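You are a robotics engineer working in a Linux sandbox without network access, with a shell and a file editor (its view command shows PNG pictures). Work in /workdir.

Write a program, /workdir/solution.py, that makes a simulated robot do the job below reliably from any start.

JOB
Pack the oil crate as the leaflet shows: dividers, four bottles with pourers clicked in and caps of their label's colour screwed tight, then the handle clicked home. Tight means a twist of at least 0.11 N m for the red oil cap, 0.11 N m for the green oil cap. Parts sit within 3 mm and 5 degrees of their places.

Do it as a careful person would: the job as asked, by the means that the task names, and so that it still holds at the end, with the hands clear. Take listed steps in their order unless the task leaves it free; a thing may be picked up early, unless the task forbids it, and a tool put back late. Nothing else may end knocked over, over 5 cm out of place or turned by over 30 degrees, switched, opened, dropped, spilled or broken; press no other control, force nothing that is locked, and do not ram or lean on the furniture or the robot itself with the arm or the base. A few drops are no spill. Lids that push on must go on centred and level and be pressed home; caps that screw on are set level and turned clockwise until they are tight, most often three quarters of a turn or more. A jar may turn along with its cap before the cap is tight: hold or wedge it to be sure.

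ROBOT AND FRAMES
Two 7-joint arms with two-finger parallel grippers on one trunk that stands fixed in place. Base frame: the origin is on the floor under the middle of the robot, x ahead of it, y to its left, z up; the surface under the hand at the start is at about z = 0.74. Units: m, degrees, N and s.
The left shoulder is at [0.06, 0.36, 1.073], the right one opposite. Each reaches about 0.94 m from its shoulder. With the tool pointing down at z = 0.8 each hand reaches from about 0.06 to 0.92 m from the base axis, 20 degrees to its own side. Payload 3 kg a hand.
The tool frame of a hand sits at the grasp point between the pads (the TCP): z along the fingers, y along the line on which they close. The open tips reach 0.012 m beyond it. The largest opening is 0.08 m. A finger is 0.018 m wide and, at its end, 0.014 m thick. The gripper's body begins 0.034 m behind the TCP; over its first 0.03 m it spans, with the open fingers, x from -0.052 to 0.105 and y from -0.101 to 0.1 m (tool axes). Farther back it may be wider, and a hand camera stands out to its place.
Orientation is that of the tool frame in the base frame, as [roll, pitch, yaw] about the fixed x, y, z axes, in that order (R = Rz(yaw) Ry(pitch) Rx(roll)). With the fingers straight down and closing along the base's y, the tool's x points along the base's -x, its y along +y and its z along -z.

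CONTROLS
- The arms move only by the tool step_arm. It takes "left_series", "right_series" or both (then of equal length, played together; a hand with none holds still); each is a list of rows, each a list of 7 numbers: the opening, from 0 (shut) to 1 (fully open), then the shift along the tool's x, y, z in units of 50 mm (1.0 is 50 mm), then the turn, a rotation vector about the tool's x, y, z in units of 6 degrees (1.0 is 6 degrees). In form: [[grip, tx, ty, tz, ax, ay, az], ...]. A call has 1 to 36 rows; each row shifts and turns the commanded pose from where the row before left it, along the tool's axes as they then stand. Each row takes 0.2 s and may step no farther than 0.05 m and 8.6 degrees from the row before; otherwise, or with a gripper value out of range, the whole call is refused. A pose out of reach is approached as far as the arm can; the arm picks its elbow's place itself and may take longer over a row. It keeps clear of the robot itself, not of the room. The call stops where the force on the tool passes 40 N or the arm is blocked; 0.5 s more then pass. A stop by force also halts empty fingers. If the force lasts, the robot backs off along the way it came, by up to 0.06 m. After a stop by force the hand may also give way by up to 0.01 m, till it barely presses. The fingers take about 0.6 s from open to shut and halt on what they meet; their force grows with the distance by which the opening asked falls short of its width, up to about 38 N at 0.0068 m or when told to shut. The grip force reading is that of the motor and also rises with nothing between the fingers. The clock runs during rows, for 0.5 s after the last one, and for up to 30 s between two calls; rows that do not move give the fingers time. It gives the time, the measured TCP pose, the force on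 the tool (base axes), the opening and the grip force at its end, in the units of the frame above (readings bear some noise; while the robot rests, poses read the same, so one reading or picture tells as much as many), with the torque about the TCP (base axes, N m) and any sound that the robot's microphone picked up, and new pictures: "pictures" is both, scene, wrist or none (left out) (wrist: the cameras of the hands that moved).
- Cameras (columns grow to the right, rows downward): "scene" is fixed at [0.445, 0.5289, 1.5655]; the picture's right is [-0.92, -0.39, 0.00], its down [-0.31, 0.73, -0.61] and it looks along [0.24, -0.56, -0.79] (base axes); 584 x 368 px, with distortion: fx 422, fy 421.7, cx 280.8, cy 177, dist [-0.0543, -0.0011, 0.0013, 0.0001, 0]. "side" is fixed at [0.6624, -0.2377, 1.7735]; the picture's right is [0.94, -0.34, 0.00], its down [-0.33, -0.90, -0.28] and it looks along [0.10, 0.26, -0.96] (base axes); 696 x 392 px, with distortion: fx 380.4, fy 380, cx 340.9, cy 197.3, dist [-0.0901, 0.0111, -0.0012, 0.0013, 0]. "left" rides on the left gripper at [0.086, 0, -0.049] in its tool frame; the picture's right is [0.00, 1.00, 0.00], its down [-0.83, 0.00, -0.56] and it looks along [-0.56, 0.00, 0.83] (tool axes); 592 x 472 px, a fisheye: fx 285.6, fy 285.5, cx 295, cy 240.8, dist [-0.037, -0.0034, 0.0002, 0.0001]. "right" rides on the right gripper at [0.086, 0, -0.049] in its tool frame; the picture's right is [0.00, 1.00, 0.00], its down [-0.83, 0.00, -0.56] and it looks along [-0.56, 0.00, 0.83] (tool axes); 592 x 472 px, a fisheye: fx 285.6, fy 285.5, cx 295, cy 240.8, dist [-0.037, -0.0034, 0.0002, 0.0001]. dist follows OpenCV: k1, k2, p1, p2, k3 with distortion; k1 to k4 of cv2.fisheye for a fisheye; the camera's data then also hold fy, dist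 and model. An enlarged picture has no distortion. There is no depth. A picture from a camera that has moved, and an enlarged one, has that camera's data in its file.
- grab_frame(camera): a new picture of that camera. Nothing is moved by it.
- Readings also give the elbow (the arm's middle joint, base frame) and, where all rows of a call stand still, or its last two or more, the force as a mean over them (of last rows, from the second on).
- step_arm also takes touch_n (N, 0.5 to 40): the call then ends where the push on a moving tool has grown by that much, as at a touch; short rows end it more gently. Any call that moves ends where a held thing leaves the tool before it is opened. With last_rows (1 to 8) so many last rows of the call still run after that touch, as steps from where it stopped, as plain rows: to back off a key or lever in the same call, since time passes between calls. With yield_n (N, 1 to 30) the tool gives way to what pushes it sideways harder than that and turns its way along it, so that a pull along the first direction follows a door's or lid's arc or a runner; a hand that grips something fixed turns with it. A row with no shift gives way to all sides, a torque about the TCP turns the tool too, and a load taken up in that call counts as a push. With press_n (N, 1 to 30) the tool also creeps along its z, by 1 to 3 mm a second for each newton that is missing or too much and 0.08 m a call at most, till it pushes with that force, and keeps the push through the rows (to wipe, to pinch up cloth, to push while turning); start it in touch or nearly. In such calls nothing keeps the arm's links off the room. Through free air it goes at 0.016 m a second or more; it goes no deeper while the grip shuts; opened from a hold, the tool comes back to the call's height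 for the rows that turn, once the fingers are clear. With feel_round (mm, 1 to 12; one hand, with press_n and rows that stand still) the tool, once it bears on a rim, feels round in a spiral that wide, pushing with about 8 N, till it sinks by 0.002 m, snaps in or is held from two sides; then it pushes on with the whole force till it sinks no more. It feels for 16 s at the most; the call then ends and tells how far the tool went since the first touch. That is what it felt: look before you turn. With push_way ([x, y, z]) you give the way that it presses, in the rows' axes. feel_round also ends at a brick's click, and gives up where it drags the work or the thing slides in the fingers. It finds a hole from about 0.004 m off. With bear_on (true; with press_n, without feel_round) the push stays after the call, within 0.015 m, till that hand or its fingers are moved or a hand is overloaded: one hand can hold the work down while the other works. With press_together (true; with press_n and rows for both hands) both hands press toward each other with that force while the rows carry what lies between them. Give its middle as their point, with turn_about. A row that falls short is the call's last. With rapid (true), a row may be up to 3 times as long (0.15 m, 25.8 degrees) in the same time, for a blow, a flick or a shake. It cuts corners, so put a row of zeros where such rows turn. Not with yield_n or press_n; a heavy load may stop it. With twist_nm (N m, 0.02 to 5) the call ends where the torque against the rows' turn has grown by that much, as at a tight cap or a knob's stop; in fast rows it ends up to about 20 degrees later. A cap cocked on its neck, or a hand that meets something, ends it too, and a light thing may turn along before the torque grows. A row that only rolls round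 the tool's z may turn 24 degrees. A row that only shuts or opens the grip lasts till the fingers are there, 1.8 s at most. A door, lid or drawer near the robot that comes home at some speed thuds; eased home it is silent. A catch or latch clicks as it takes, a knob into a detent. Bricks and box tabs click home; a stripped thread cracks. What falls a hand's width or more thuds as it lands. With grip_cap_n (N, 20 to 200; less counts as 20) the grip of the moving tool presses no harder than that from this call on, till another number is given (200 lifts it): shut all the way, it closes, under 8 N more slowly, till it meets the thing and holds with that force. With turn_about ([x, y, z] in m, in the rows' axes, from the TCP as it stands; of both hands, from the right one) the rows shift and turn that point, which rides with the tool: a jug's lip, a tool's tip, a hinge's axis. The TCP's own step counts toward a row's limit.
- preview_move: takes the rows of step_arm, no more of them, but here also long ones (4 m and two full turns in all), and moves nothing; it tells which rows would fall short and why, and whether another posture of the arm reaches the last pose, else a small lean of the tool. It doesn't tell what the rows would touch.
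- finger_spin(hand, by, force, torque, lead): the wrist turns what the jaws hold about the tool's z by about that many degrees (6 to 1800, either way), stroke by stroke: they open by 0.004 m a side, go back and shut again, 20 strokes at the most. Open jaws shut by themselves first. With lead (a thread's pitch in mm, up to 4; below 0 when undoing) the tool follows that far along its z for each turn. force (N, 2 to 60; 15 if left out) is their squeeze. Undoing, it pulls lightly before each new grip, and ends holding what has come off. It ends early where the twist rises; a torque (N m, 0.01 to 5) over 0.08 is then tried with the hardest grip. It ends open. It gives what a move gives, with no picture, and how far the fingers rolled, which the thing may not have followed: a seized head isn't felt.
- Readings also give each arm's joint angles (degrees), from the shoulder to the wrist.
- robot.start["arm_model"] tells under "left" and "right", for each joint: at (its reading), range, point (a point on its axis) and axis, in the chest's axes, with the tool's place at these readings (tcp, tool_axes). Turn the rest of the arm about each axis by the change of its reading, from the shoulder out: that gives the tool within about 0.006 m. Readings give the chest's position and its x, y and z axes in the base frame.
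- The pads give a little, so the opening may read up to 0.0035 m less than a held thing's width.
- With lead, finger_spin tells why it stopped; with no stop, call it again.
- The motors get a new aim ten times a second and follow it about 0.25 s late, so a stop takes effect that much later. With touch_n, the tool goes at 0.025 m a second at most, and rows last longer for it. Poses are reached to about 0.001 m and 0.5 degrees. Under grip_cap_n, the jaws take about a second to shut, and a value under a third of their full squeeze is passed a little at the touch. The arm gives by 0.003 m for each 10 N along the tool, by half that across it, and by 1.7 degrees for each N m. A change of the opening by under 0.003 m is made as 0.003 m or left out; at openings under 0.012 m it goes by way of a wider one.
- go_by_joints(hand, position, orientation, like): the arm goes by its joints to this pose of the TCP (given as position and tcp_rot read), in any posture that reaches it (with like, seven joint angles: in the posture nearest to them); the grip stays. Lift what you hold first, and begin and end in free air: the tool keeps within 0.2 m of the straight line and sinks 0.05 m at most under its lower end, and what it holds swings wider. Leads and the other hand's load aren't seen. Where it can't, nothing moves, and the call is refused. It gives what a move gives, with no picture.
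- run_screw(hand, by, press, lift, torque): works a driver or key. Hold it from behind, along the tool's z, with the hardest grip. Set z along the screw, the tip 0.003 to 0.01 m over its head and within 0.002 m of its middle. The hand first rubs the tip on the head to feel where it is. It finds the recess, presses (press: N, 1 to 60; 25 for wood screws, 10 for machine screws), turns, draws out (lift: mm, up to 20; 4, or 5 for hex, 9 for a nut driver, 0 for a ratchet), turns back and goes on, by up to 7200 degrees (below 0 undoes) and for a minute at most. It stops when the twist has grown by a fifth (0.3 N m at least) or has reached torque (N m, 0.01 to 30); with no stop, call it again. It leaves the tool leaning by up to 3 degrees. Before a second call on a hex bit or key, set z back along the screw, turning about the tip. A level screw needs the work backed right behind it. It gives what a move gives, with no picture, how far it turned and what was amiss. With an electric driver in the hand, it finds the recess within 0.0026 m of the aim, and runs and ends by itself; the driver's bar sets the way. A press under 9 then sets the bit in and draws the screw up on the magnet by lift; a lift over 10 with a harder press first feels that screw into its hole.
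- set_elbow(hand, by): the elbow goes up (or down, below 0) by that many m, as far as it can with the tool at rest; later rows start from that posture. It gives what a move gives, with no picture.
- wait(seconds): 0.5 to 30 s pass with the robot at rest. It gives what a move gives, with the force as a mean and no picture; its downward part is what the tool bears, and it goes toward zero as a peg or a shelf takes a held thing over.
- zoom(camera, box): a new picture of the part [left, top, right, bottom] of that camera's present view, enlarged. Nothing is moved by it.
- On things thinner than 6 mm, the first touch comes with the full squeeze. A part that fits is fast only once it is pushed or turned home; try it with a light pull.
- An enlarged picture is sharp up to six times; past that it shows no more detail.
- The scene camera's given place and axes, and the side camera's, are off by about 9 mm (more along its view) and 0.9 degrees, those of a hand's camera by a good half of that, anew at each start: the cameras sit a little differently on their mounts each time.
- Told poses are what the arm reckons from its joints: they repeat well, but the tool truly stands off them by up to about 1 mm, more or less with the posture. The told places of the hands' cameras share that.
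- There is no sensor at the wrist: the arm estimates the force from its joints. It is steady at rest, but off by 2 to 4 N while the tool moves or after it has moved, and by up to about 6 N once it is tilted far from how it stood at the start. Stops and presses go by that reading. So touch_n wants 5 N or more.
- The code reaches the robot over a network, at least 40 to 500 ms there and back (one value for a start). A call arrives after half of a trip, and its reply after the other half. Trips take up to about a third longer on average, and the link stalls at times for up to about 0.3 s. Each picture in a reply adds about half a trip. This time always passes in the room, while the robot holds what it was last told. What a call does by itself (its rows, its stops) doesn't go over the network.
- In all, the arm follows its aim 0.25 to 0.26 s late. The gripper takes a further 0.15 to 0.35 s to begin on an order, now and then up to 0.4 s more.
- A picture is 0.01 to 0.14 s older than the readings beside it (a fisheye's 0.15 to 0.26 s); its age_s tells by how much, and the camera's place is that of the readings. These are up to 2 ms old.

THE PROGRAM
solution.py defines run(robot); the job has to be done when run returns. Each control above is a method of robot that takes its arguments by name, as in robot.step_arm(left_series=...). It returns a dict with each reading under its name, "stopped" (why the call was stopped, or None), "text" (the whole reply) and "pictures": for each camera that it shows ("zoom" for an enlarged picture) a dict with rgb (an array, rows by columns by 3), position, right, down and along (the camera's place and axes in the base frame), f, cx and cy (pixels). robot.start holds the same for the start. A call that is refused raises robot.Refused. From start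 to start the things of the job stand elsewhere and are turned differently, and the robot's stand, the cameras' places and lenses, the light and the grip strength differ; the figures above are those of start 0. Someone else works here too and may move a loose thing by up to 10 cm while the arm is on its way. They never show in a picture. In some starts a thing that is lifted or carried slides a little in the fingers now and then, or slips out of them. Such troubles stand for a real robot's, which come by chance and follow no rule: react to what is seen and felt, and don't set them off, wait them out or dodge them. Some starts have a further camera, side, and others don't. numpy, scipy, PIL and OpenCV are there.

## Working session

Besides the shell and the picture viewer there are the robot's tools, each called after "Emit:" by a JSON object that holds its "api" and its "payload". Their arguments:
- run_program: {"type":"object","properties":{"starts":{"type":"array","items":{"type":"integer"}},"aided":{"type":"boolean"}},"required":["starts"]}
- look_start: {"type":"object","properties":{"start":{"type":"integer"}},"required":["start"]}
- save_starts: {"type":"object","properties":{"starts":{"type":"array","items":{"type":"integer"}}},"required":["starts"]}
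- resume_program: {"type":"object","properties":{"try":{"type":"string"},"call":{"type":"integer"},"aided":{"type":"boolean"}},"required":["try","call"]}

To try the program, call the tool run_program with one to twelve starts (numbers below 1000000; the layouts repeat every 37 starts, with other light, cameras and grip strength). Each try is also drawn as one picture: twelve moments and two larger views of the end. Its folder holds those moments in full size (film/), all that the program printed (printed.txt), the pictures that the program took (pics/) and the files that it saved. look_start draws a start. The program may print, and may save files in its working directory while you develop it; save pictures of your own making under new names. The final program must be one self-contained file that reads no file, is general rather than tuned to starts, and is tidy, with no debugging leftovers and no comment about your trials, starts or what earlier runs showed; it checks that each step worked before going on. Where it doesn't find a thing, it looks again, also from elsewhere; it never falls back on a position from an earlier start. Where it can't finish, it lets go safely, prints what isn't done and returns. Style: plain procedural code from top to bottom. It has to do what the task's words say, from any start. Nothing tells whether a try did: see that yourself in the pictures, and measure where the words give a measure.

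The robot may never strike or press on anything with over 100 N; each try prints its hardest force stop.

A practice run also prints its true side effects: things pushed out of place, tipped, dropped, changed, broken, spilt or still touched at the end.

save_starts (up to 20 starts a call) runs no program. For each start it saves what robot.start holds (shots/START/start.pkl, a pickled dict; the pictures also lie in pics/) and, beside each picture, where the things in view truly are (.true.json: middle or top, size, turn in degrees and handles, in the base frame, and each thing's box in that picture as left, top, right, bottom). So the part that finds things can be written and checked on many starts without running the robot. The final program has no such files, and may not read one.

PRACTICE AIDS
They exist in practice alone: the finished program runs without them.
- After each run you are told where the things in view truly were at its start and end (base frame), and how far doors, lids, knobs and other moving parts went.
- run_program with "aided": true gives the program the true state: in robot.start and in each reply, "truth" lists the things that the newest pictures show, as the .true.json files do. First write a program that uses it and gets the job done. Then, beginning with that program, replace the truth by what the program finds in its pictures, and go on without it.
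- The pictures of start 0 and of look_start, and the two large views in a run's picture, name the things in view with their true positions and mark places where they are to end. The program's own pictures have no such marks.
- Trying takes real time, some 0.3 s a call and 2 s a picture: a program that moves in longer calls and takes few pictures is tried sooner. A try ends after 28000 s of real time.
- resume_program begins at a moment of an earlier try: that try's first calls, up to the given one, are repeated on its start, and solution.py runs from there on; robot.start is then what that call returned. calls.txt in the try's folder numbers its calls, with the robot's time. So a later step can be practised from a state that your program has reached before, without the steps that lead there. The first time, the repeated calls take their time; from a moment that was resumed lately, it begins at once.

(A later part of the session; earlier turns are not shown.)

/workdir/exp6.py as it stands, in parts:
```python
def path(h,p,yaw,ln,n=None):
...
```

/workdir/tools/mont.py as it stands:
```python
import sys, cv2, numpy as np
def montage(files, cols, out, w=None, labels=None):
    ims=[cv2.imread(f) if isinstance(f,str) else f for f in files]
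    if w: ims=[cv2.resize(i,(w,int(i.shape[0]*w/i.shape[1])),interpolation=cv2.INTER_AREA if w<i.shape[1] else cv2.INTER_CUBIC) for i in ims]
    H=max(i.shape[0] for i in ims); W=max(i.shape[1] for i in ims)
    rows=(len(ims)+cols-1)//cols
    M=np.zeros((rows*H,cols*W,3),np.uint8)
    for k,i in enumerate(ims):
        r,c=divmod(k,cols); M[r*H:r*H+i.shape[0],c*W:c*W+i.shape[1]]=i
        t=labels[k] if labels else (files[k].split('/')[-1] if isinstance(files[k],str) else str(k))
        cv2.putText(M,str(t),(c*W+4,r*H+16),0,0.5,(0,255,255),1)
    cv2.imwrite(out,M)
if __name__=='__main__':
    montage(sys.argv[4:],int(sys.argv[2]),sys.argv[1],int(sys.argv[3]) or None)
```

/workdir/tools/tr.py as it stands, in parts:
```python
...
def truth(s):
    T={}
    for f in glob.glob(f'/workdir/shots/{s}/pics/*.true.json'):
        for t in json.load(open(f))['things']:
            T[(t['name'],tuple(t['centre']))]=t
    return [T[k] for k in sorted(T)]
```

```bash
cd /workdir; cat src/d_find.py dev/base.py dev/t2.py lib0.py
```

```text
# ---------------------------------------------------------------- finding things

CELL = 0.002
AREA = ((0.38, 1.08), (-0.78, 0.62))

# For each kind, the ways it can rest: its turn, the period of its yaw, and (height, tint) of telling cuts through it.
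RESTS = {
    "crate": [((0, 0, 0), 180, [(0.057, "pine"), (0.05, "brass")])],
    "red bottle": [((0, 0, 0), 180, [(0.124, "glass"), (0.045, "red")])],
    "green bottle": [((0, 0, 0), 180, [(0.124, "glass"), (0.045, "green")])],
    "handle": [((0, 0, 0), 180, [(0.15, "walnut"), (0.11, "walnut"), (0.06, "walnut")]),
               ((90, 0, 0), 360, [(0.009, "walnut")])],
    "divider": [((0, 0, 0), 180, [(0.052, "pine"), (0.035, "pine")]), ((180, 0, 0), 180, [(0.052, "pine"), (0.035, "pine")]),
                ((90, 0, 0), 360, [(0.003, "pine")])],
    "red cap": [((0, 0, 0), 0, [(0.026, "red")]), ((0, 90, 0), 360, [(0.016, "red")])],
    "green cap": [((0, 0, 0), 0, [(0.026, "green")]), ((0, 90, 0), 360, [(0.016, "green")])],
    "pourer": [((0, 0, 0), 0, [(0.0105, "white")]), ((0, 112, 0), 360, [(0.0105, "white")]), ((0, 70, 0), 360, [(0.0105, "white")])],
}
COUNTS = {"crate": 1, "red bottle": 2, "green bottle": 2, "handle": 1, "divider": 2, "red cap": 2, "green cap": 2, "pourer": 4}
GOOD_FIT = {"crate": 0.4, "red bottle": 0.35, "green bottle": 0.35, "handle": 0.4, "divider": 0.45, "red cap": 0.6, "green cap": 0.6, "pourer": 0.55}


def new_thing(kind, pose):
    return SimpleNamespace(kind=kind, pose=pose, holder=None, grip=None, packed=False)


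def middle_of(thing):
    return apply(thing.pose, SHAPES[thing.kind].middle)


def cloud_of(thing):
    return apply(thing.pose, SHAPES[thing.kind].cloud)


def resting(kind, turn):
    """The pose of a kind that rests on z = 0 with this turn, its middle over the origin."""
    pose = frame(turn=turn)
    middle = apply(pose, SHAPES[kind].middle)
    return shifted(pose, (-middle[0], -middle[1], -apply(pose, SHAPES[kind].cloud)[:, 2].min()))


def cells_of(area):
    xs, ys = [np.arange(low, high, CELL) for low, high in area]
    return grid(xs, ys, [0.0]).reshape(len(xs), len(ys), 3)


def layer(views, cells, tint, height):
    """The mean likeness to a tint over the views in a level cut through the room, and the weight of those views."""
    total, weights = np.zeros(cells.shape[:2], np.float32), np.zeros(cells.shape[:2], np.float32)
    coarse = cells[::4, ::4] + height * UP

    def spread_out(values):
        to_fine = np.array([[0.25, 0, 0], [0, 0.25, 0]])
        return cv2.warpAffine(values.astype(np.float32), to_fine, total.shape[::-1], flags=cv2.INTER_LINEAR | cv2.WARP_INVERSE_MAP,
                              borderMode=cv2.BORDER_REPLICATE)

    for view in views:
        rays = apply(inverse(view.tool), coarse) - world.mount[view.hand][:3, 3]
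        spots = project(view, coarse)
        clear = in_picture(view, spots) & (rays[..., 2] > -0.85 * rays[..., 0])
        weight = spread_out(clear / (1 + (np.linalg.norm(rays, axis=-1) / 0.4) ** 4))
        total += weight * cv2.remap(tint_map(view, tint), spread_out(spots), None, cv2.INTER_LINEAR)
        weights += weight
    return total / (weights + 0.1), weights


def stencil(kind, pose, height, tint):
    """A kernel that favours the tint in a cut through the thing, and disfavours it round about."""
    model = SHAPES[kind]
    reach = span(np.linalg.norm(model.high - model.low) / 2 + 0.016, CELL)
    points = apply(inverse(pose), grid(reach, reach, [height]))
    inside, solid = np.zeros(len(points), bool), np.zeros(len(points), bool)
    for part in model.solids:
        within = depth_in(part, points) > 0
        solid |= within
        inside |= within & (part.tint == tint)
    inside, solid = [mask.reshape(len(reach), -1).astype(np.uint8) for mask in (inside, solid)]
    if kind == "crate":
        solid = cv2.morphologyEx(solid, cv2.MORPH_CLOSE, np.ones((55, 55), np.uint8), borderValue=0)
    distance = cv2.distanceTransform(1 - solid, cv2.DIST_L2, 3) * CELL
    around = (distance > 0.005) & (distance < 0.014)
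    return (inside / inside.sum() - 0.8 * around / around.sum()).astype(np.float32)


def guesses(kind, views, area, limit):
    """Likely poses of a kind, grouped by place, best first."""
    cells = cells_of(area)
    maps = []
    for turn, period, cuts in RESTS[kind]:
        rest = resting(kind, turn)
        layers = [(layer(views, cells, tint, TABLE + 0.003 + height)[0], stencil(kind, rest, height, tint)) for height, tint in cuts]
        yaws = np.arange(0, period, 6 if kind in ("crate", "divider", "handle") else 30) if period else [0]
        best, best_yaw = np.full(cells.shape[:2], -1.0), np.zeros(cells.shape[:2])
        for yaw in yaws:
            score = 0
            for likeness, kernel in layers:
                spin = cv2.getRotationMatrix2D(((len(kernel) - 1) / 2,) * 2, float(yaw), 1)
                score = score + np.log(np.maximum(cv2.filter2D(likeness, -1, cv2.warpAffine(kernel, spin, kernel.shape)), 0) + 0.05)
            score = np.exp(score / len(layers)) - 0.05
            best_yaw[score > best] = yaw
            best = np.maximum(best, score)
        maps.append((rest, best, best_yaw))
    overall = np.max([best for _, best, _ in maps], axis=0)
    for _ in range(limit):
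        top = np.unravel_index(overall.argmax(), overall.shape)
        if overall[top] < 0.08:
            return
        near = np.linalg.norm(cells - cells[top], axis=2) < (0.03 if kind in ("crate", "handle", "divider") else 0.016)
        poses = []
        for rest, best, best_yaw in maps:
            peak = np.unravel_index((best * near).argmax(), near.shape)
            if best[peak] > 0.6 * overall[top]:
                poses.append(upright(*cells[peak][:2], TABLE + 0.003, best_yaw[peak]) @ rest)
        overall[near] = 0
        yield poses


def is_round(thing):
    return thing.kind.endswith(("cap", "pourer"))


def nearest_views(thing, views, count):
    points = cloud_of(thing)[::7]
    merit = [in_sight(view, points, thing).mean() * view.focal[0] / np.linalg.norm(camera_of(view)[:3, 3] - middle_of(thing))
             for view in views]
    return [views[k] for k in np.argsort(merit)[::-1][:count] if merit[k] > 0.3 * max(merit)]


def fit_resting(thing, views, shift, turn, rise=0.002):
    """Fits a thing that rests on a level surface; returns its pose and the quality of the fit."""
    turn = 0 if is_round(thing) and tilt_of(thing.pose) % 170 < 10 else turn
    pose, quality, count = fit_pose(thing, views, (shift, shift, 0, 0, 0, turn), (0.005, 0.005, rise, 0, 0, turn))
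    return pose, quality * min(1, count / 30)


def overlaps(thing, other):
    return (depth_in(SHAPES[other.kind].hull, apply(inverse(other.pose), cloud_of(thing))) > 0.001).mean() > 0.25


def judge(kind, poses, views):
    """Fits each guess at one place, and returns the best as a thing with the quality of its fit."""
    if "bottle" in kind:
        poses = [poses[0] @ upright(0, 0, 0, yaw) for yaw in (0, 45, 90, 135)]
    elif kind != "crate":
        poses = poses + [frame(apply(pose, SHAPES[kind].middle), (0, 0, 180)) @ shifted(pose, -apply(pose, SHAPES[kind].middle))
                         for pose in poses if 10 < tilt_of(pose) < 170]
    best, best_quality = None, -1
    for pose in poses:
        thing = new_thing(kind, pose)
        if any(overlaps(thing, other) for other in world.things):
            continue
        turn = 8 if kind in ("crate", "divider", "handle") else 25
        thing.pose, quality = fit_resting(thing, nearest_views(thing, views, 4), 0.008, turn)
        if quality > best_quality:
            best, best_quality = thing, quality + 0.04 * (tilt_of(pose) < 10 and is_round(thing))
    return best, best_quality


def find_missing(views, area=AREA):
    """Looks in the views for all the things that aren't known, and adds those found."""
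    for kind, count in COUNTS.items():
        wanted = count - sum(thing.kind == kind for thing in world.things)
        if wanted <= 0:
            continue
        for poses in guesses(kind, views, area, 2 * wanted + 5):
            thing, quality = judge(kind, poses, views)
            if quality > GOOD_FIT[kind]:
                world.things.append(thing)
                wanted -= 1
            if wanted == 0:
                break
import sys,pickle,time,glob
sys.path.insert(0,'/workdir/tools')
from mont import montage
for f in sorted(glob.glob('/workdir/src/[a-e]_*.py')): exec(compile(open(f).read(),f,'exec'))
np.set_printoptions(linewidth=200,suppress=True,precision=3)
SS=[0,1,2,3,4,6,7,8,9,10,11,12]
def kind_of(t):
    n=t['name']
    if 'divider' in n: return 'divider'
    return {'oil gift crate':'crate','sesame oil bottle':'red bottle','perilla oil bottle':'green bottle','oil pourer':'pourer','red oil cap':'red cap','green oil cap':'green cap','crate handle':'handle'}[n]
def true_things(T):
    out={}
    for t in T:
        k=kind_of(t);out[k,tuple(t['centre'])]=SimpleNamespace(kind=k,pose=upright(*t['centre'][:2],t['foot_top_z'][0],t['yaw']),tilt=t['tilt'],packed=False,centre=np.array(t['centre']),state='loose',holder=None)
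        if k=='divider' and t['tilt']>170: o=out[k,tuple(t['centre'])];o.pose=o.pose@resting(k,(180,0,0))
    return list(out.values())
def survey_set(s):
    d=pickle.load(open(f'/workdir/runs/014_start{s}/survey.pkl','rb'))
    return [make_view(v[0],v[1],v[2],.08) for v in d['views']],true_things(d['truth'][-16:] if 0 else d['truth']),d
def bgr(v,g=.8): return (255*(v.rgb[...,::-1]/255.)**g).astype(np.uint8).copy()
def dots(im,uv,col=(255,0,255),r=14):
    for u in uv:
        if abs(u).max()<2000: cv2.circle(im,(int(u[0]*16),int(u[1]*16)),r,col,-1,cv2.LINE_AA,4)
    return im
def quick_setup(s,views):
    MS=pickle.load(open('/workdir/dev/ms.pkl','rb'));world.mount={};world.wood={}
    G=grid(np.arange(.58,.9,.01),np.arange(-.5,.45,.01),[.74])
    for h in HANDS:
        m=MS[s,h];M=frame(turn=np.degrees(m[3:]))@NOMINAL_MOUNT;M[:3,3]=NOMINAL_MOUNT[:3,3]+m[:3];world.mount[h]=M
        c=np.vstack([sample(v.image,project(v,G))[in_picture(v,project(v,G))&~behind_hand(v,G)] for v in views if v.hand==h]);k=(c[:,0]>4.65)&(c[:,2]>.12)&(c[:,2]<.5)&(c[:,1]>0)&(c[:,1]<.3);world.wood[h]=np.median(c[k],0)

def calib(views,T=None):
    world.mount={h:NOMINAL_MOUNT.copy() for h in HANDS};world.wood={h:np.zeros(3,np.float32) for h in HANDS};world.things=[];q=[]
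    for h in HANDS:
        vs=[v for v in views if v.hand==h];q.append(calibrate_on_fingers(h,vs));measure_wood(h,vs)
    return q
def overlay(v,t,size=None,out=300):
    pose=pose_in(t,v);e=outline(v,t,pose);rel=inverse(camera_of(v))@pose
    if len(e.points)<3: return np.zeros((out,out,3),np.uint8)
    off,w,n=nearest_edge(e,rel,1.5);uv=pixels(v,apply(rel,e.points));good=w*ramp(abs(off),2,1)
    c=(uv.min(0)+uv.max(0))/2;h=size or np.ptp(uv,axis=0).max()/2+12;k=out/2/h
    im=cv2.warpAffine(bgr(v),np.array([[k,0,out/2-k*c[0]],[0,k,out/2-k*c[1]]]),(out,out),flags=cv2.INTER_CUBIC);u=(uv-c)*k+out/2
    dots(im,u[good>.5],(255,255,0));dots(im,u[good<=.5],(255,0,255));return im
def full_calib(views):
    q=calib(views);c=[judge('crate',p,views) for p in guesses('crate',views,AREA,1)][0][0];world.crate=c;world.things=[c]
    for h in HANDS: calibrate_on_crate(h,[v for v in views if v.hand==h])
    c.pose,_=fit_resting(c,nearest_views(c,views,4),0,2)
from base import *
import base
oj=judge
def judge(kind,poses,views):
    t,q=oj(kind,poses,views);LOG.append((kind,q,t));return t,q
base.judge=judge
for s in map(int,sys.argv[1:]):
    views,T,d=survey_set(s);q=calib(views);t0=time.time();LOG=[];find_missing(views);msg=[]
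    for t in T:
        c=[f for f in world.things if f.kind==t.kind];f=min(c,key=lambda f:np.linalg.norm(middle_of(f)-t.centre)) if c else None
        if f is None: msg.append('MISS '+t.kind);continue
        e=(middle_of(f)-t.centre)*1e3;dy=0 if is_round(t) else wrap(yaw_of(f.pose)-yaw_of(t.pose),180)
        if abs(e).max()>2.5 or abs(dy)>3 or abs(tilt_of(f.pose)-t.tilt)>5: msg.append('%s %s %.1f tilt %d/%d'%(t.kind,e.round(1),dy,tilt_of(f.pose),t.tilt))
    print(s,'%.0fs'%(time.time()-t0),' '.join('%s%.2f'%(k[0]+k.split()[-1][:2],q) for k,q,_ in LOG),msg)
import numpy as np, cv2, pickle, time
from scipy.spatial.transform import Rotation as Rot
def Rm(rpy): return Rot.from_euler('xyz',rpy,degrees=True).as_matrix()
def down(yaw): return Rm([180,0,180+yaw])
class S: pass
def setup(robot):
    S.r=robot; S.last=robot.start; S.grip={'left':1.0,'right':1.0}
    S.st=dict(robot.start)
def upd(r):
    S.last=r; S.st.update(r); return r
def pose(h): return np.array(S.st[h+'_position']),Rm(S.st[h+'_tcp_rot'])
def rows_to(p0,R0,p1,R1,g,step=0.04,ang=7.5,nmin=1):
    rv=Rot.from_matrix(R0.T@R1).as_rotvec()
    n=int(max(nmin,np.ceil(np.linalg.norm(p1-p0)/step),np.ceil(np.degrees(np.linalg.norm(rv))/ang)))
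    out=[];R=R0
    for i in range(n):
        d=R.T@((p1-p0)/n)/0.05
        out.append([g,*d,*(np.degrees(rv)/n/6)])
        R=R@Rot.from_rotvec(rv/n).as_matrix()
    return [[float(x) for x in r] for r in out]
def move(h,p,R=None,g=None,step=0.04,ang=7.5,**kw):
    p0,R0=pose(h)
    if R is None:R=R0
    if g is not None:S.grip[h]=g
    rows=rows_to(p0,R0,np.array(p,float),R,S.grip[h],step,ang)
    for i in range(0,len(rows),36):
        r=upd(S.r.step_arm(**{h+'_series':rows[i:i+36]},**kw))
        if r['stopped']: print('STOP',r['stopped']);break
    return r
def grip(h,g,n=1,**kw):
    S.grip[h]=g
    return upd(S.r.step_arm(**{h+'_series':[[g,0,0,0,0,0,0]]*n},**kw))
CAM=np.array([0.086,0,-0.049]); CR=np.array([[0,1,0],[-0.8276,0,-0.5614],[-0.5614,0,0.8276]]).T
def campose(c,target,yaw):
    "tool pose putting camera at c looking at target; picture's down toward horizontal dir yaw"
    a=np.array(target,float)-np.array(c,float);a/=np.linalg.norm(a)
    rt=np.array([-np.sin(np.radians(yaw)),np.cos(np.radians(yaw)),0]);rt-=a*(rt@a);rt/=np.linalg.norm(rt)
    Rc=np.column_stack([rt,np.cross(a,rt),a]);R=Rc@CR.T
    return np.array(c)-R@CAM,R
def save(name,pic):
    cv2.imwrite(name+'.png',pic['rgb'][...,::-1]); pickle.dump(pic,open(name+'.pkl','wb'))
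def project(pic,P):
    P=np.atleast_2d(np.array(P,float)); d=P-pic['position']
    x,y,z=d@pic['right'],d@pic['down'],d@pic['along']
    if pic.get('model')=='fisheye':
        r=np.hypot(x,y)+1e-12;th=np.arctan2(r,z);k=pic['dist']
        td=th*(1+k[0]*th**2+k[1]*th**4+k[2]*th**6+k[3]*th**8)
        u,v=x/r*td,y/r*td
    else:
        u,v=x/z,y/z
        if 'dist' in pic:
            k=pic['dist'];r2=u*u+v*v;s=1+k[0]*r2+k[1]*r2**2+k[4]*r2**3
            u,v=u*s+2*k[2]*u*v+k[3]*(r2+2*u*u),v*s+k[2]*(r2+2*v*v)+2*k[3]*u*v
    return np.stack([pic['cx']+pic['f']*u,pic['cy']+pic.get('fy',pic['f'])*v],-1)
def zoom_at(h,P,half,name=None,pic=None):
    if pic is None: pic=S.r.grab_frame(camera=h)['pictures'][h]
    u,v=project(pic,P)[0]
    H,W=pic['rgb'].shape[:2];u=np.clip(u,half,W-half);v=np.clip(v,half,H-half)
    z=S.r.zoom(camera=h,box=[int(u-half),int(v-half),int(u+half),int(v+half)])['pictures']['zoom']
    if name: save(name,z)
    return z

def lean(deg,yaw=0,az=0):
    return Rot.from_rotvec(np.radians(deg)*np.array([np.sin(np.radians(az)),-np.cos(np.radians(az)),0])).as_matrix()@down(yaw)
def things(name,T=None):
    return [t for t in (T or S.T) if name in t['name']]
def alltruth(r):
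    t=r['truth']
    return t['things'] if isinstance(t,dict) else t
def brief(r,h,tag=''):
    print(tag,'t',r['clock'],r[h+'_position'],r[h+'_tcp_rot'],'F',r[h+'_wrist_force'],'T',r[h+'_torque'],'w',r[h+'_gripper_width'],r[h+'_grip_force'],[e[:150] for e in extra(r)])
def extra(r):
    return [l for l in r['text'].split('\n') if not l.startswith(('clock','left_','right_','chest','left joints','right joints'))]
def wrap(a,p=360): return (a+p/2)%p-p/2
def uv(a): return np.array([np.cos(np.radians(a)),np.sin(np.radians(a)),0])
SH={'left':np.array([0.06,0.36,1.073]),'right':np.array([0.06,-0.36,1.073])}
def azim(h,p): d=np.array(p)-SH[h]; return np.degrees(np.arctan2(d[1],d[0]))
def ycentre(h,p): return azim(h,p)+(-45 if h=='left' else 45)
def rot(yaw,ln=(0,0)): return Rot.from_rotvec(np.radians([ln[1],-ln[0],0])).as_matrix()@down(yaw)
def split(h):
    p,R=pose(h); z=R[:,2]; t=np.degrees(np.arccos(np.clip(-z[2],-1,1))); n=np.hypot(z[0],z[1])+1e-12
    ln=t*z[:2]/n; D=rot(0,ln)@down(0).T; x=-(D.T@R)[:,0]; c=ycentre(h,p)
    return p,c+wrap(np.degrees(np.arctan2(x[1],x[0]))-c),ln
def near(h,p,yaw,period,pref=None):
    c=ycentre(h,p); pref=c if pref is None else pref
    return min([y for y in yaw+period*np.arange(-12,13) if abs(y-c)<155],key=lambda y:abs(y-pref))
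def send(h,rows,**kw):
    for i in range(0,len(rows),36):
        r=upd(S.r.step_arm(**{h+'_series':rows[i:i+36]},**kw))
        if r['stopped']: break
    return r
def go(h,p,yaw=None,ln=(0,0),g=None,step=0.035,ang=7.5,**kw):
    p0,y0,l0=split(h); p=np.array(p,float); ln=np.array(ln,float); yaw=y0 if yaw is None else yaw
    if g is not None:S.grip[h]=g
    n=int(max(1,np.ceil(np.linalg.norm(p-p0)/step),np.ceil(np.hypot(yaw-y0,np.linalg.norm(ln-l0))/ang)))
    rows=[];pp,RR=pose(h)
    for t in np.arange(1,n+1)/n:
        q,Q=p0+(p-p0)*t,rot(y0+(yaw-y0)*t,l0+(ln-l0)*t)
        rows+=rows_to(pp,RR,q,Q,S.grip[h],1,90);pp,RR=q,Q
    r=send(h,rows,**kw)
    if r['stopped']:print('STOP',h,r['stopped'])
    return r
def shift(h,d,turn=0,n=None,**kw):
    p,R=pose(h);n=n or int(np.ceil(np.linalg.norm(d)/0.03+1e-9))
    return send(h,rows_to(p,R,p+d,Rot.from_euler('z',turn,degrees=True).as_matrix()@R,S.grip[h],nmin=n),**kw)
def tru(cam='side'):
    S.T=S.r.grab_frame(camera=cam)['truth'];return S.T
def nearest(name,p): return min(things(name),key=lambda t:np.linalg.norm(np.array(t['centre'][:2])-np.array(p)[:2]))
def V(*a): return np.array(a,float)
def at(p,z): return V(p[0],p[1],z)
```

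```bash
cd /workdir; cat exp6.py; echo ------; cat exp7.py; echo -----; cat exp5.py; ls runs/009_start20 runs/013_start20 runs/014_start0; cat tools/tr.py tools/mont.py; ls shots | head -50
```

```text
def path(h,p,yaw,ln,n=None):
    p0,y0,l0=split(h); p=np.array(p,float); ln=np.array(ln,float)
    need=int(max(1,np.ceil(np.linalg.norm(p-p0)/0.045),np.ceil(np.hypot(yaw-y0,np.linalg.norm(ln-l0))/8.0)))
    if n is None:return need
    rows=[];pp,RR=pose(h)
    for t in np.arange(1,n+1)/n:
        q,Q=p0+(p-p0)*t,rot(y0+(yaw-y0)*t,l0+(ln-l0)*t)
        rows+=rows_to(pp,RR,q,Q,S.grip[h],1,90);pp,RR=q,Q
    return rows+[[S.grip[h],0,0,0,0,0,0]]*2
VIEWS=[(0.66,0.02,1.03,-75,(0,0)),(0.60,0.0,1.03,0,(-15,0)),(0.80,0,1.03,0,(12,0)),(0.70,-0.04,1.03,80,(0,-15)),(0.76,0,1.03,170,(0,0))]
def run(robot):
    setup(robot); S.T=robot.start['truth'];out={'views':[],'truth':S.T,'close':[]}
    for x,dy,z,yaw,ln in VIEWS:
        G={'left':([x,0.18+dy,z],-yaw,(ln[0],ln[1])),'right':([x,-0.32-dy,z],yaw,(ln[0],-ln[1]))}
        n=max(path(h,*g) for h,g in G.items())
        r=upd(robot.step_arm(**{h+'_series':path(h,*g,n) for h,g in G.items()},pictures='wrist'))
        print(r['clock'],r['stopped'],r['left_position'],r['right_position'],r['left_joint angles'][6],r['right_joint angles'][6],extra(r))
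        for h in G: out['views'].append((h,r['pictures'][h],r[h+'_position'],r[h+'_tcp_rot']))
    S.T=r['truth']+S.T
    c=V(*things('gift')[0]['centre'])
    h=min(SH,key=lambda h:np.linalg.norm(SH[h]-c));o='left' if h=='right' else 'right'
    go(o,SH[o]+[0.4,0,0.03],0)
    y=azim(h,c);go(h,at(c,1.03)+uv(y)*0.0,y);go(h,at(c,0.93)+uv(y)*0.0,y);grip(h,1,2)
    pic=robot.grab_frame(camera=h)['pictures'][h]
    out['close'].append((h,pic,zoom_at(h,at(c,0.8),130,None,pic),zoom_at(h,pose(h)[0],170,None,pic),S.st[h+'_position'],S.st[h+'_tcp_rot']))
    pickle.dump(out,open('survey.pkl','wb'))
------
def fingers(h,out,tag):
    pic=S.r.grab_frame(camera=h)['pictures'][h];p,R=pose(h);w=S.st[h+'_gripper_width']
    if tag=='open':
        out['fing'].append((h,w,pic,p,R))
        out['fing'].append((h,w,zoom_at(h,p,200,None,pic),p,R))
    if w>0.03:
        for s in (-1,1): out['fing'].append((h,w,zoom_at(h,p+R@[0.005,s*(w/2+0.012),-0.012],75,None,pic),p,R))
    else: out['fing'].append((h,w,zoom_at(h,p+R@[0.005,0,-0.012],90,None,pic),p,R))
def run(robot):
    setup(robot); S.T=robot.start['truth'];out={'crate':[],'truth':S.T,'fing':[]}
    c=V(*things('gift')[0]['centre'])
    h=min(SH,key=lambda h:np.linalg.norm(SH[h]-c));o='left' if h=='right' else 'right'
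    go(o,SH[o]+[0.4,0,0.03],0)
    y=azim(h,c);yc=ycentre(h,c);go(h,at(c,1.03),y)
    for dy,z,ln,back in [(0,0.94,0,0.0),(90,0.96,0,0.0),(0,1.04,0,0.05),(-90,0.96,0,0),(-140,0.96,0,0),(0,0.97,-20,-0.04),(0,0.97,20,0.09)]:
        yy=y+(dy if h=='left' else -dy)
        go(h,at(c,z)-uv(yy)*back,yy,uv(yy)[:2]*ln);r=grip(h,1,2,pictures='wrist');pic=r['pictures'][h]
        out['crate'].append((h,pic,zoom_at(h,at(c,0.8),120,None,pic),)+pose(h))
    go(h,at(c,0.95),y);grip(h,1,2);fingers(h,out,'open')
    grip(h,0.5,1);grip(h,0.5,2);fingers(h,out,'mid');grip(h,0.2,1);grip(h,0.2,2);fingers(h,out,'shut')
    out['truth2']=tru(h)
    pickle.dump(out,open('cal.pkl','wb'))
-----
def hz(h,name,P=(0,0,0.02),half=110):
    pic=S.r.grab_frame(camera=h)['pictures'][h];save(name,pic);p,R=pose(h)
    zoom_at(h,p+R@V(*P),half,name+'z',pic)
def run(robot):
    setup(robot); h='right';S.grip[h]=0;upd(robot.wait(seconds=0.5))
    p,R=pose(h);y=split(h)[1]
    shift(h,V(0,0,0.003))
    for dy,da in ((-1.7,0),(-1.7,0.6),(-1.7,-0.6),(-2.7,0),(-1,0)):
        go(h,p+V(0,0,0.003)+R[:,1]*dy/1000,y+da)
        r=shift(h,V(0,0,-0.05),n=12,touch_n=7);brief(r,h,'touch')
        if pose(h)[0][2]<0.946:break
        shift(h,V(0,0,0.003))
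    hz(h,'h3',(0.06,0,0.13),50)
    for i in range(14):
        r=shift(h,V(0,0,-0.002));brief(r,h,' push')
        if r[h+'_wrist_force'][2]>33:break
    r=upd(robot.step_arm(right_series=[[0,0,0,0,0,0,0]]*10,press_n=30));brief(r,h,'press')
    brief(grip(h,0.4),h,'open');shift(h,V(0,0,0.06));hz(h,'h4',(0.06,0,0.13),90)
    go(h,[0.45,-0.4,1.1],0)
runs/009_start20:
calls.txt
div0.pkl
div0.png
div0c.pkl
div0c.png
div0cz.pkl
div0cz.png
div0z.pkl
div0z.png
div1.pkl
div1.png
div1c.pkl
div1c.png
div1cz.pkl
div1cz.png
div1z.pkl
div1z.png
film
film.png
leftperilla.pkl
leftperilla.png
leftperillaz.pkl
leftperillaz.png
leftsesame.pkl
leftsesame.png
leftsesamez.pkl
leftsesamez.png
pics
printed.txt
rightperilla.pkl
rightperilla.png
rightperillaz.pkl
rightperillaz.png
rightsesame.pkl
rightsesame.png
rightsesamez.pkl
rightsesamez.png
solution.py

runs/013_start20:
calls.txt
film
film.png
h3.pkl
h3.png
h3z.pkl
h3z.png
h4.pkl
h4.png
h4z.pkl
h4z.png
pics
printed.txt
solution.py

runs/014_start0:
calls.txt
film
film.png
pics
printed.txt
solution.py
survey.pkl
import json,glob,pickle,numpy as np
def truth(s):
    T={}
    for f in glob.glob(f'/workdir/shots/{s}/pics/*.true.json'):
        for t in json.load(open(f))['things']:
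            T[(t['name'],tuple(t['centre']))]=t
    return [T[k] for k in sorted(T)]
import sys, cv2, numpy as np
def montage(files, cols, out, w=None, labels=None):
    ims=[cv2.imread(f) if isinstance(f,str) else f for f in files]
    if w: ims=[cv2.resize(i,(w,int(i.shape[0]*w/i.shape[1])),interpolation=cv2.INTER_AREA if w<i.shape[1] else cv2.INTER_CUBIC) for i in ims]
    H=max(i.shape[0] for i in ims); W=max(i.shape[1] for i in ims)
    rows=(len(ims)+cols-1)//cols
    M=np.zeros((rows*H,cols*W,3),np.uint8)
    for k,i in enumerate(ims):
        r,c=divmod(k,cols); M[r*H:r*H+i.shape[0],c*W:c*W+i.shape[1]]=i
        t=labels[k] if labels else (files[k].split('/')[-1] if isinstance(files[k],str) else str(k))
        cv2.putText(M,str(t),(c*W+4,r*H+16),0,0.5,(0,255,255),1)
    cv2.imwrite(out,M)
if __name__=='__main__':
    montage(sys.argv[4:],int(sys.argv[2]),sys.argv[1],int(sys.argv[3]) or None)
0
1
10
11
12
13
14
15
16
17
18
19
2
20
21
22
23
24
25
26
27
28
29
3
30
31
32
33
34
35
36
4
5
6
7
8
9
```

View /workdir/start0/pics/000_scene.png

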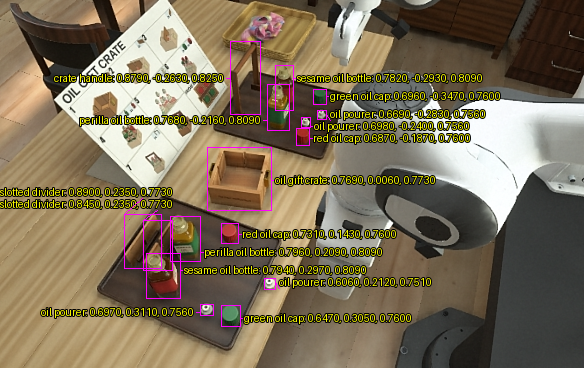

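```bash
cd /workdir; cat runs/009_start20/solution.py | sed -n '/^def at(p,z)/,$p'; echo; echo ======; cat runs/010_start20/solution.py | sed -n '/^def at(p,z)/,$p'; echo =====;  cat runs/012_start20/solution.py | sed -n '/^def at(p,z)/,$p'
```

```text
def at(p,z): return V(p[0],p[1],z)
def hz(h,name,P=(0,0,0.02),half=110):
    pic=S.r.grab_frame(camera=h)['pictures'][h];save(name,pic);p,R=pose(h)
    zoom_at(h,p+R@V(*P),half,name+'z',pic)
def run(robot):
    setup(robot); S.T=robot.start['truth']
    h='left'
    go('right',[0.45,-0.4,1.1],0)
    for name,spot in (('sesame',V(0.68,0.47,0.74)),('perilla',V(0.58,0.47,0.74))):
        b=nearest(name,[0.62,0.25]);p=at(b['centre'],0.866)
        go(h,p+[0,0,0.06],0,g=0.6);go(h,p);grip(h,0)
        shift(h,V(0,0,0.05))
        go(h,at(spot,0.916),step=0.025);shift(h,V(0,0,-0.065),touch_n=6);grip(h,0.6);shift(h,V(0,0,0.06))
    C=things('oil gift')[0];c=V(*C['centre']);a=C['yaw']
    for k,d in enumerate(sorted(things('divider'),key=lambda t:t['tilt'])):
        off=0.0 if k==0 else 0.017
        p=at(d['centre'],0.792);y=near(h,p,d['yaw'],180);p=p+uv(y)*off
        go(h,p+[0,0,0.13],y,g=0.3);go(h,p);grip(h,0)
        shift(h,V(0,0,0.14))
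        y=near(h,c,a+90*k,180);q=at(c,0.806+0.047+0.004)+uv(y)*off
        go(h,q+[0,0,0.07],y);go(h,q,y);go(h,q,y)
        hz(h,f'div{k}',(0.03,0,0.04),130)
        for dx,dy in ((0,0),(0,0.7),(0,-0.7),(1.2,0),(-1.2,0),(1.2,.7),(1.2,-.7),(-1.2,.7),(-1.2,-.7),(0,1.4),(0,-1.4)):
            go(h,q+(uv(y+90)*dy+uv(y)*dx)/1000,y)
            r=shift(h,V(0,0,-0.07),n=14,touch_n=6);print(k,dx,dy,pose(h)[0],r[h+'_wrist_force'])
            if pose(h)[0][2]<0.81:break
            shift(h,V(0,0,0.004))
        brief(r,h,'in')
        grip(h,0.2);shift(h,V(0,0,0.13));hz(h,f'div{k}c',(0,0,0.12))
    print([t for t in tru('side') if t['name'][:4] in('slot','oil ') and 'pour' not in t['name']])
    C=things('oil gift')[0];c=V(*C['centre']);a=C['yaw']
    for h,home in (('left',[0.45,0.4,1.1]),('right',[0.45,-0.4,1.1])):
        sx=1 if (uv(a)[1]>0)==(h=='left') else -1
        for name,sy in (('perilla',-1),('sesame',1)):
            b=nearest(name,home);p=at(b['centre'],b['foot_top_z'][1]-0.007)
            cell=c+(uv(a)*sx+uv(a+90)*sy)*0.02725
            y1=near(h,cell,a+45,90,0);y0=near(h,p,y1-a+b['yaw'],180,y1)
            go(h,at(p,0.97),y0,g=0.6);go(h,p);grip(h,0);go(h,at(p,1.02))
            go(h,at(cell,1.02),y1);go(h,at(cell,0.933),y1);go(h,at(cell,0.933),y1);hz(h,h+name,(0,0,0.1),70)
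            r=shift(h,V(0,0,-0.075),n=15,touch_n=6);brief(r,h,'bottle')
            grip(h,0.42);shift(h,V(0,0,0.1))
        go(h,home,0)
    print([t for t in tru('side') if 'bottle' in t['name'] or 'gift' in t['name']])

======
def at(p,z): return V(p[0],p[1],z)
def hz(h,name,P=(0,0,0.02),half=110):
    pic=S.r.grab_frame(camera=h)['pictures'][h];save(name,pic);p,R=pose(h)
    zoom_at(h,p+R@V(*P),half,name+'z',pic)
HOME={'left':[0.45,0.4,1.1],'right':[0.45,-0.4,1.1]}
def run(robot):
    setup(robot); upd(robot.wait(seconds=0.5)); tru('side')
    B=things('bottle');P=things('pourer');print(len(B),len(P))
    for h in ('left','right'):
        sg=1 if h=='left' else -1
        for k in range(2):
            b=max(B,key=lambda t:sg*t['centre'][1]);B.remove(b)
            t=max(P,key=lambda t:sg*t['centre'][1]);P.remove(t)
            p=at(t['centre'],t['foot_top_z'][1]+0.002)
            go(h,at(p,0.95),0,g=0.4);go(h,p);brief(grip(h,0),h,'grip');go(h,at(p,0.93))
            q=at(b['centre'],0.876+0.027)
            go(h,at(q,0.93));go(h,q);go(h,q);hz(h,f'{h}p{k}',(0,0,0.02),60)
            brief(shift(h,V(0,0,-0.02),n=10,touch_n=6),h,'touch')
            for i in range(8):
                r=shift(h,V(0,0,-0.0015));brief(r,h,' push')
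                if r[h+'_wrist_force'][2]>28:break
            shift(h,V(0,0,0.007));grip(h,0.3);shift(h,V(0,0,0.05));hz(h,f'{h}p{k}c',(0,0,0.07),60)
        go(h,HOME[h],0)
    print([(t['centre'],t['tilt'],t['foot_top_z']) for t in tru('side') if 'pourer' in t['name']])
=====
def at(p,z): return V(p[0],p[1],z)
def hz(h,name,P=(0,0,0.02),half=110):
    pic=S.r.grab_frame(camera=h)['pictures'][h];save(name,pic);p,R=pose(h)
    zoom_at(h,p+R@V(*P),half,name+'z',pic)
HOME={'left':[0.45,0.4,1.1],'right':[0.45,-0.4,1.1]}
def rep(): print([(t['name'][:7],t['centre'],t['yaw']) for t in tru('side') if 'cap' in t['name'] or 'bottle' in t['name'] or 'gift' in t['name']])
def run(robot):
    setup(robot); upd(robot.wait(seconds=0.5)); tru('side')
    P=things('oil cap');H=things('handle')[0];C=things('gift')[0]
    h='right'
    for t,tq in zip(P,(0.12,0.2,0.3,0.6)):
        p=at(t['centre'],t['foot_top_z'][1]-0.002)
        go(h,at(p,0.95),30,g=0.5);go(h,p);
        r=upd(robot.finger_spin(hand=h,by=1400,force=20,torque=tq,lead=3));brief(r,h,f'spin {tq}');print({k:v for k,v in r.items() if k[:4] not in('left','righ','ches','text','trut')})
        grip(h,0.5);shift(h,V(0,0,0.05));rep()
    hz(h,'caps',(0,0,0.07),90)
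    C=things('gift')[0]
    p=at(H['centre'],0.895);y=near(h,p,H['yaw'],180,60)
    go(h,at(p,0.97),y,g=0.5);go(h,p);brief(grip(h,0),h,'handle');brief(go(h,at(p,0.99)),h);hz(h,'h0',(0,0,0.1),150)
    y=near(h,p,C['yaw'],180,y)
    go(h,at(p,1.07));go(h,at(C['centre'],1.07),y);go(h,at(C['centre'],0.96),y);go(h,at(C['centre'],0.96),y);hz(h,'h1',(0.06,0,0.15),50)
    brief(shift(h,V(0,0,-0.06),n=20,touch_n=6),h,'touch');hz(h,'h2',(0.06,0,0.15),50)
```

```bash
cd /workdir; python -c "
import sys; sys.path.insert(0,'tools')
from tr import *
T=truth(0); print(T[0]); print(T[1])
for s in range(37):
    T=truth(s)
    c=[t for t in T if 'gift' in t['name']]
    d=[t for t in T if 'divider' in t['name']]
    h=[t for t in T if 'handle' in t['name']]
    print(s,len(T),'crate',[(round(t['centre'][0],3),round(t['centre'][1],3),round(t['yaw'])) for t in c],'div',[(round(t['centre'][0],3),round(t['centre'][1],3),round(t['yaw']),round(t['tilt'])) for t in d],'h',[(round(t['centre'][0],3),round(t['centre'][1],3),round(t['yaw'])) for t in h])
"
```

```text
{'name': 'crate handle', 'centre': [0.879, -0.263, 0.825], 'size': [0.132, 0.018, 0.16], 'yaw': -88.0, 'tilt': 0, 'foot_top_z': [0.745, 0.905], 'box': [55, 318, 136, 394]}
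{'name': 'green oil cap', 'centre': [0.647, 0.305, 0.76], 'size': [0.032, 0.032, 0.03], 'yaw': -5.0, 'tilt': 0, 'foot_top_z': [0.745, 0.775], 'box': [341, 251, 364, 280]}
0 16 crate [(0.769, 0.006, 13)] div [(0.845, 0.235, -90, 0), (0.89, 0.235, -90, 180)] h [(0.879, -0.263, -88)]
1 16 crate [(0.775, -0.036, 8)] div [(0.845, 0.235, -90, 0), (0.89, 0.235, -90, 180)] h [(0.875, -0.254, -89)]
2 16 crate [(0.705, -0.045, -74)] div [(0.795, 0.218, -87, 0), (0.84, 0.22, -87, 180)] h [(0.83, -0.325, -90)]
3 16 crate [(0.579, -0.15, 176)] div [(0.698, 0.113, -91, 0), (0.743, 0.112, -91, 180)] h [(0.73, -0.375, -90)]
4 16 crate [(0.633, 0.044, 124)] div [(0.695, 0.285, -90, 0), (0.74, 0.285, -90, 180)] h [(0.714, -0.224, -91)]
5 16 crate [(0.642, 0.004, 103)] div [(0.695, 0.285, -90, 0), (0.74, 0.285, -90, 180)] h [(0.73, -0.225, -90)]
6 16 crate [(0.732, -0.173, 56)] div [(0.795, 0.085, -90, 0), (0.84, 0.085, -90, 180)] h [(0.833, -0.436, -92)]
7 16 crate [(0.645, -0.146, 91)] div [(0.678, 0.146, -87, 0), (0.723, 0.148, -87, 180)] h [(0.73, -0.375, -90)]
8 16 crate [(0.701, -0.122, -71)] div [(0.795, 0.135, -90, 0), (0.84, 0.135, -90, 180)] h [(0.83, -0.375, -90)]
9 16 crate [(0.764, 0.02, -60)] div [(0.841, 0.279, -88, 0), (0.886, 0.28, -88, 180)] h [(0.88, -0.225, -90)]
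10 16 crate [(0.775, -0.072, 10)] div [(0.795, 0.185, -90, 0), (0.84, 0.185, -90, 180)] h [(0.833, -0.346, -89)]
11 16 crate [(0.793, -0.088, -161)] div [(0.845, 0.185, -90, 0), (0.89, 0.185, -90, 180)] h [(0.865, -0.339, -92)]
12 16 crate [(0.705, -0.019, -17)] div [(0.846, 0.23, -90, 0), (0.891, 0.23, -90, 180)] h [(0.873, -0.265, -89)]
13 16 crate [(0.69, -0.073, -176)] div [(0.695, 0.185, -90, 0), (0.74, 0.185, -90, 180)] h [(0.719, -0.33, -89)]
14 16 crate [(0.795, -0.03, -10)] div [(0.8, 0.254, -91, 0), (0.845, 0.254, -91, 180)] h [(0.83, -0.275, -90)]
15 16 crate [(0.682, -0.103, 75)] div [(0.695, 0.185, -90, 0), (0.74, 0.185, -90, 180)] h [(0.723, -0.365, -96)]
16 16 crate [(0.792, -0.115, -22)] div [(0.785, 0.15, -88, 0), (0.83, 0.151, -88, 180)] h [(0.83, -0.375, -90)]
17 16 crate [(0.735, -0.164, -103)] div [(0.795, 0.085, -90, 0), (0.84, 0.085, -90, 180)] h [(0.83, -0.425, -90)]
18 16 crate [(0.759, -0.035, 44)] div [(0.795, 0.235, -90, 0), (0.84, 0.235, -90, 180)] h [(0.832, -0.289, -92)]
19 16 crate [(0.662, 0.016, -96)] div [(0.695, 0.285, -90, 0), (0.74, 0.285, -90, 180)] h [(0.71, -0.24, -92)]
20 16 crate [(0.611, 0.033, -73)] div [(0.745, 0.285, -90, 0), (0.79, 0.285, -90, 180)] h [(0.78, -0.225, -90)]
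21 16 crate [(0.668, 0.047, -12)] div [(0.795, 0.285, -90, 0), (0.84, 0.285, -90, 180)] h [(0.83, -0.225, -90)]
22 16 crate [(0.726, -0.12, -121)] div [(0.795, 0.135, -90, 0), (0.84, 0.135, -90, 180)] h [(0.83, -0.375, -90)]
23 16 crate [(0.763, -0.025, -143)] div [(0.845, 0.235, -90, 0), (0.89, 0.235, -90, 180)] h [(0.88, -0.275, -90)]
24 16 crate [(0.657, -0.026, 123)] div [(0.795, 0.235, -90, 0), (0.84, 0.235, -90, 180)] h [(0.83, -0.275, -90)]
25 16 crate [(0.732, -0.048, -155)] div [(0.745, 0.185, -90, 0), (0.79, 0.185, -90, 180)] h [(0.764, -0.367, -98)]
26 16 crate [(0.699, -0.125, -44)] div [(0.803, 0.136, -90, 0), (0.848, 0.136, -90, 180)] h [(0.823, -0.393, -92)]
27 16 crate [(0.666, -0.093, -179)] div [(0.695, 0.185, -90, 0), (0.74, 0.185, -90, 180)] h [(0.725, -0.358, -95)]
28 16 crate [(0.783, -0.089, 87)] div [(0.845, 0.185, -90, 0), (0.89, 0.185, -90, 180)] h [(0.882, -0.355, -92)]
29 16 crate [(0.793, -0.095, -92)] div [(0.845, 0.135, -90, 0), (0.89, 0.135, -90, 180)] h [(0.87, -0.359, -91)]
30 16 crate [(0.749, -0.041, 123)] div [(0.849, 0.213, -91, 0), (0.894, 0.212, -91, 180)] h [(0.88, -0.275, -90)]
31 16 crate [(0.804, -0.139, -129)] div [(0.845, 0.135, -90, 0), (0.89, 0.135, -90, 180)] h [(0.865, -0.415, -95)]
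32 16 crate [(0.687, 0.012, 173)] div [(0.695, 0.285, -90, 0), (0.74, 0.285, -90, 180)] h [(0.73, -0.225, -90)]
33 16 crate [(0.637, -0.005, 89)] div [(0.698, 0.291, -92, 0), (0.743, 0.289, -92, 180)] h [(0.73, -0.225, -90)]
34 16 crate [(0.772, -0.06, 128)] div [(0.797, 0.202, -89, 0), (0.842, 0.203, -89, 180)] h [(0.83, -0.325, -90)]
35 16 crate [(0.781, -0.12, 62)] div [(0.845, 0.135, -90, 0), (0.89, 0.134, -90, 180)] h [(0.88, -0.375, -90)]
36 16 crate [(0.784, -0.089, 122)] div [(0.795, 0.185, -90, 0), (0.84, 0.185, -90, 180)] h [(0.811, -0.34, -86)]
```

```bash
cd /workdir; ls view | head -80; cat > dev/plan_map.py <<'E'
import sys; sys.path.insert(0,'tools')
from tr import *
from mont import montage
import cv2
ims=[]
for s in range(37):
    im=np.full((230,330,3),235,np.uint8)
    P=lambda x,y:(int((0.52-y)*300),int((1.0-x)*300+20))
    for t in truth(s):
        n=t['name'];col=(0,0,200) if 'sesame' in n or 'red' in n else (0,150,0) if 'perilla' in n or 'green' in n else (200,100,0) if 'pourer' in n else (40,90,140)
        a=np.radians(t['yaw']);w,d=t['size'][0]/2,t['size'][1]/2
        pts=[P(t['centre'][0]+i*w*np.cos(a)-j*d*np.sin(a),t['centre'][1]+i*w*np.sin(a)+j*d*np.cos(a)) for i,j in((1,1),(1,-1),(-1,-1),(-1,1))]
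        (cv2.polylines(im,[np.array(pts)],True,col,1) if t['foot_top_z'][0]>0.743 else cv2.fillPoly(im,[np.array(pts)],col))
    for sy in(.36,-.36): cv2.circle(im,P(.06,sy),int(.8*300),(160,160,160),1)
    ims.append(im[:200])
montage(ims[:20],4,'view/maps0.png',None,[str(i) for i in range(20)])
montage(ims[20:],4,'view/maps1.png',None,[str(i) for i in range(20,37)])
E
python dev/plan_map.py
```

```text
a.png
b.png
cl0.png
f.png
sv0.png
```

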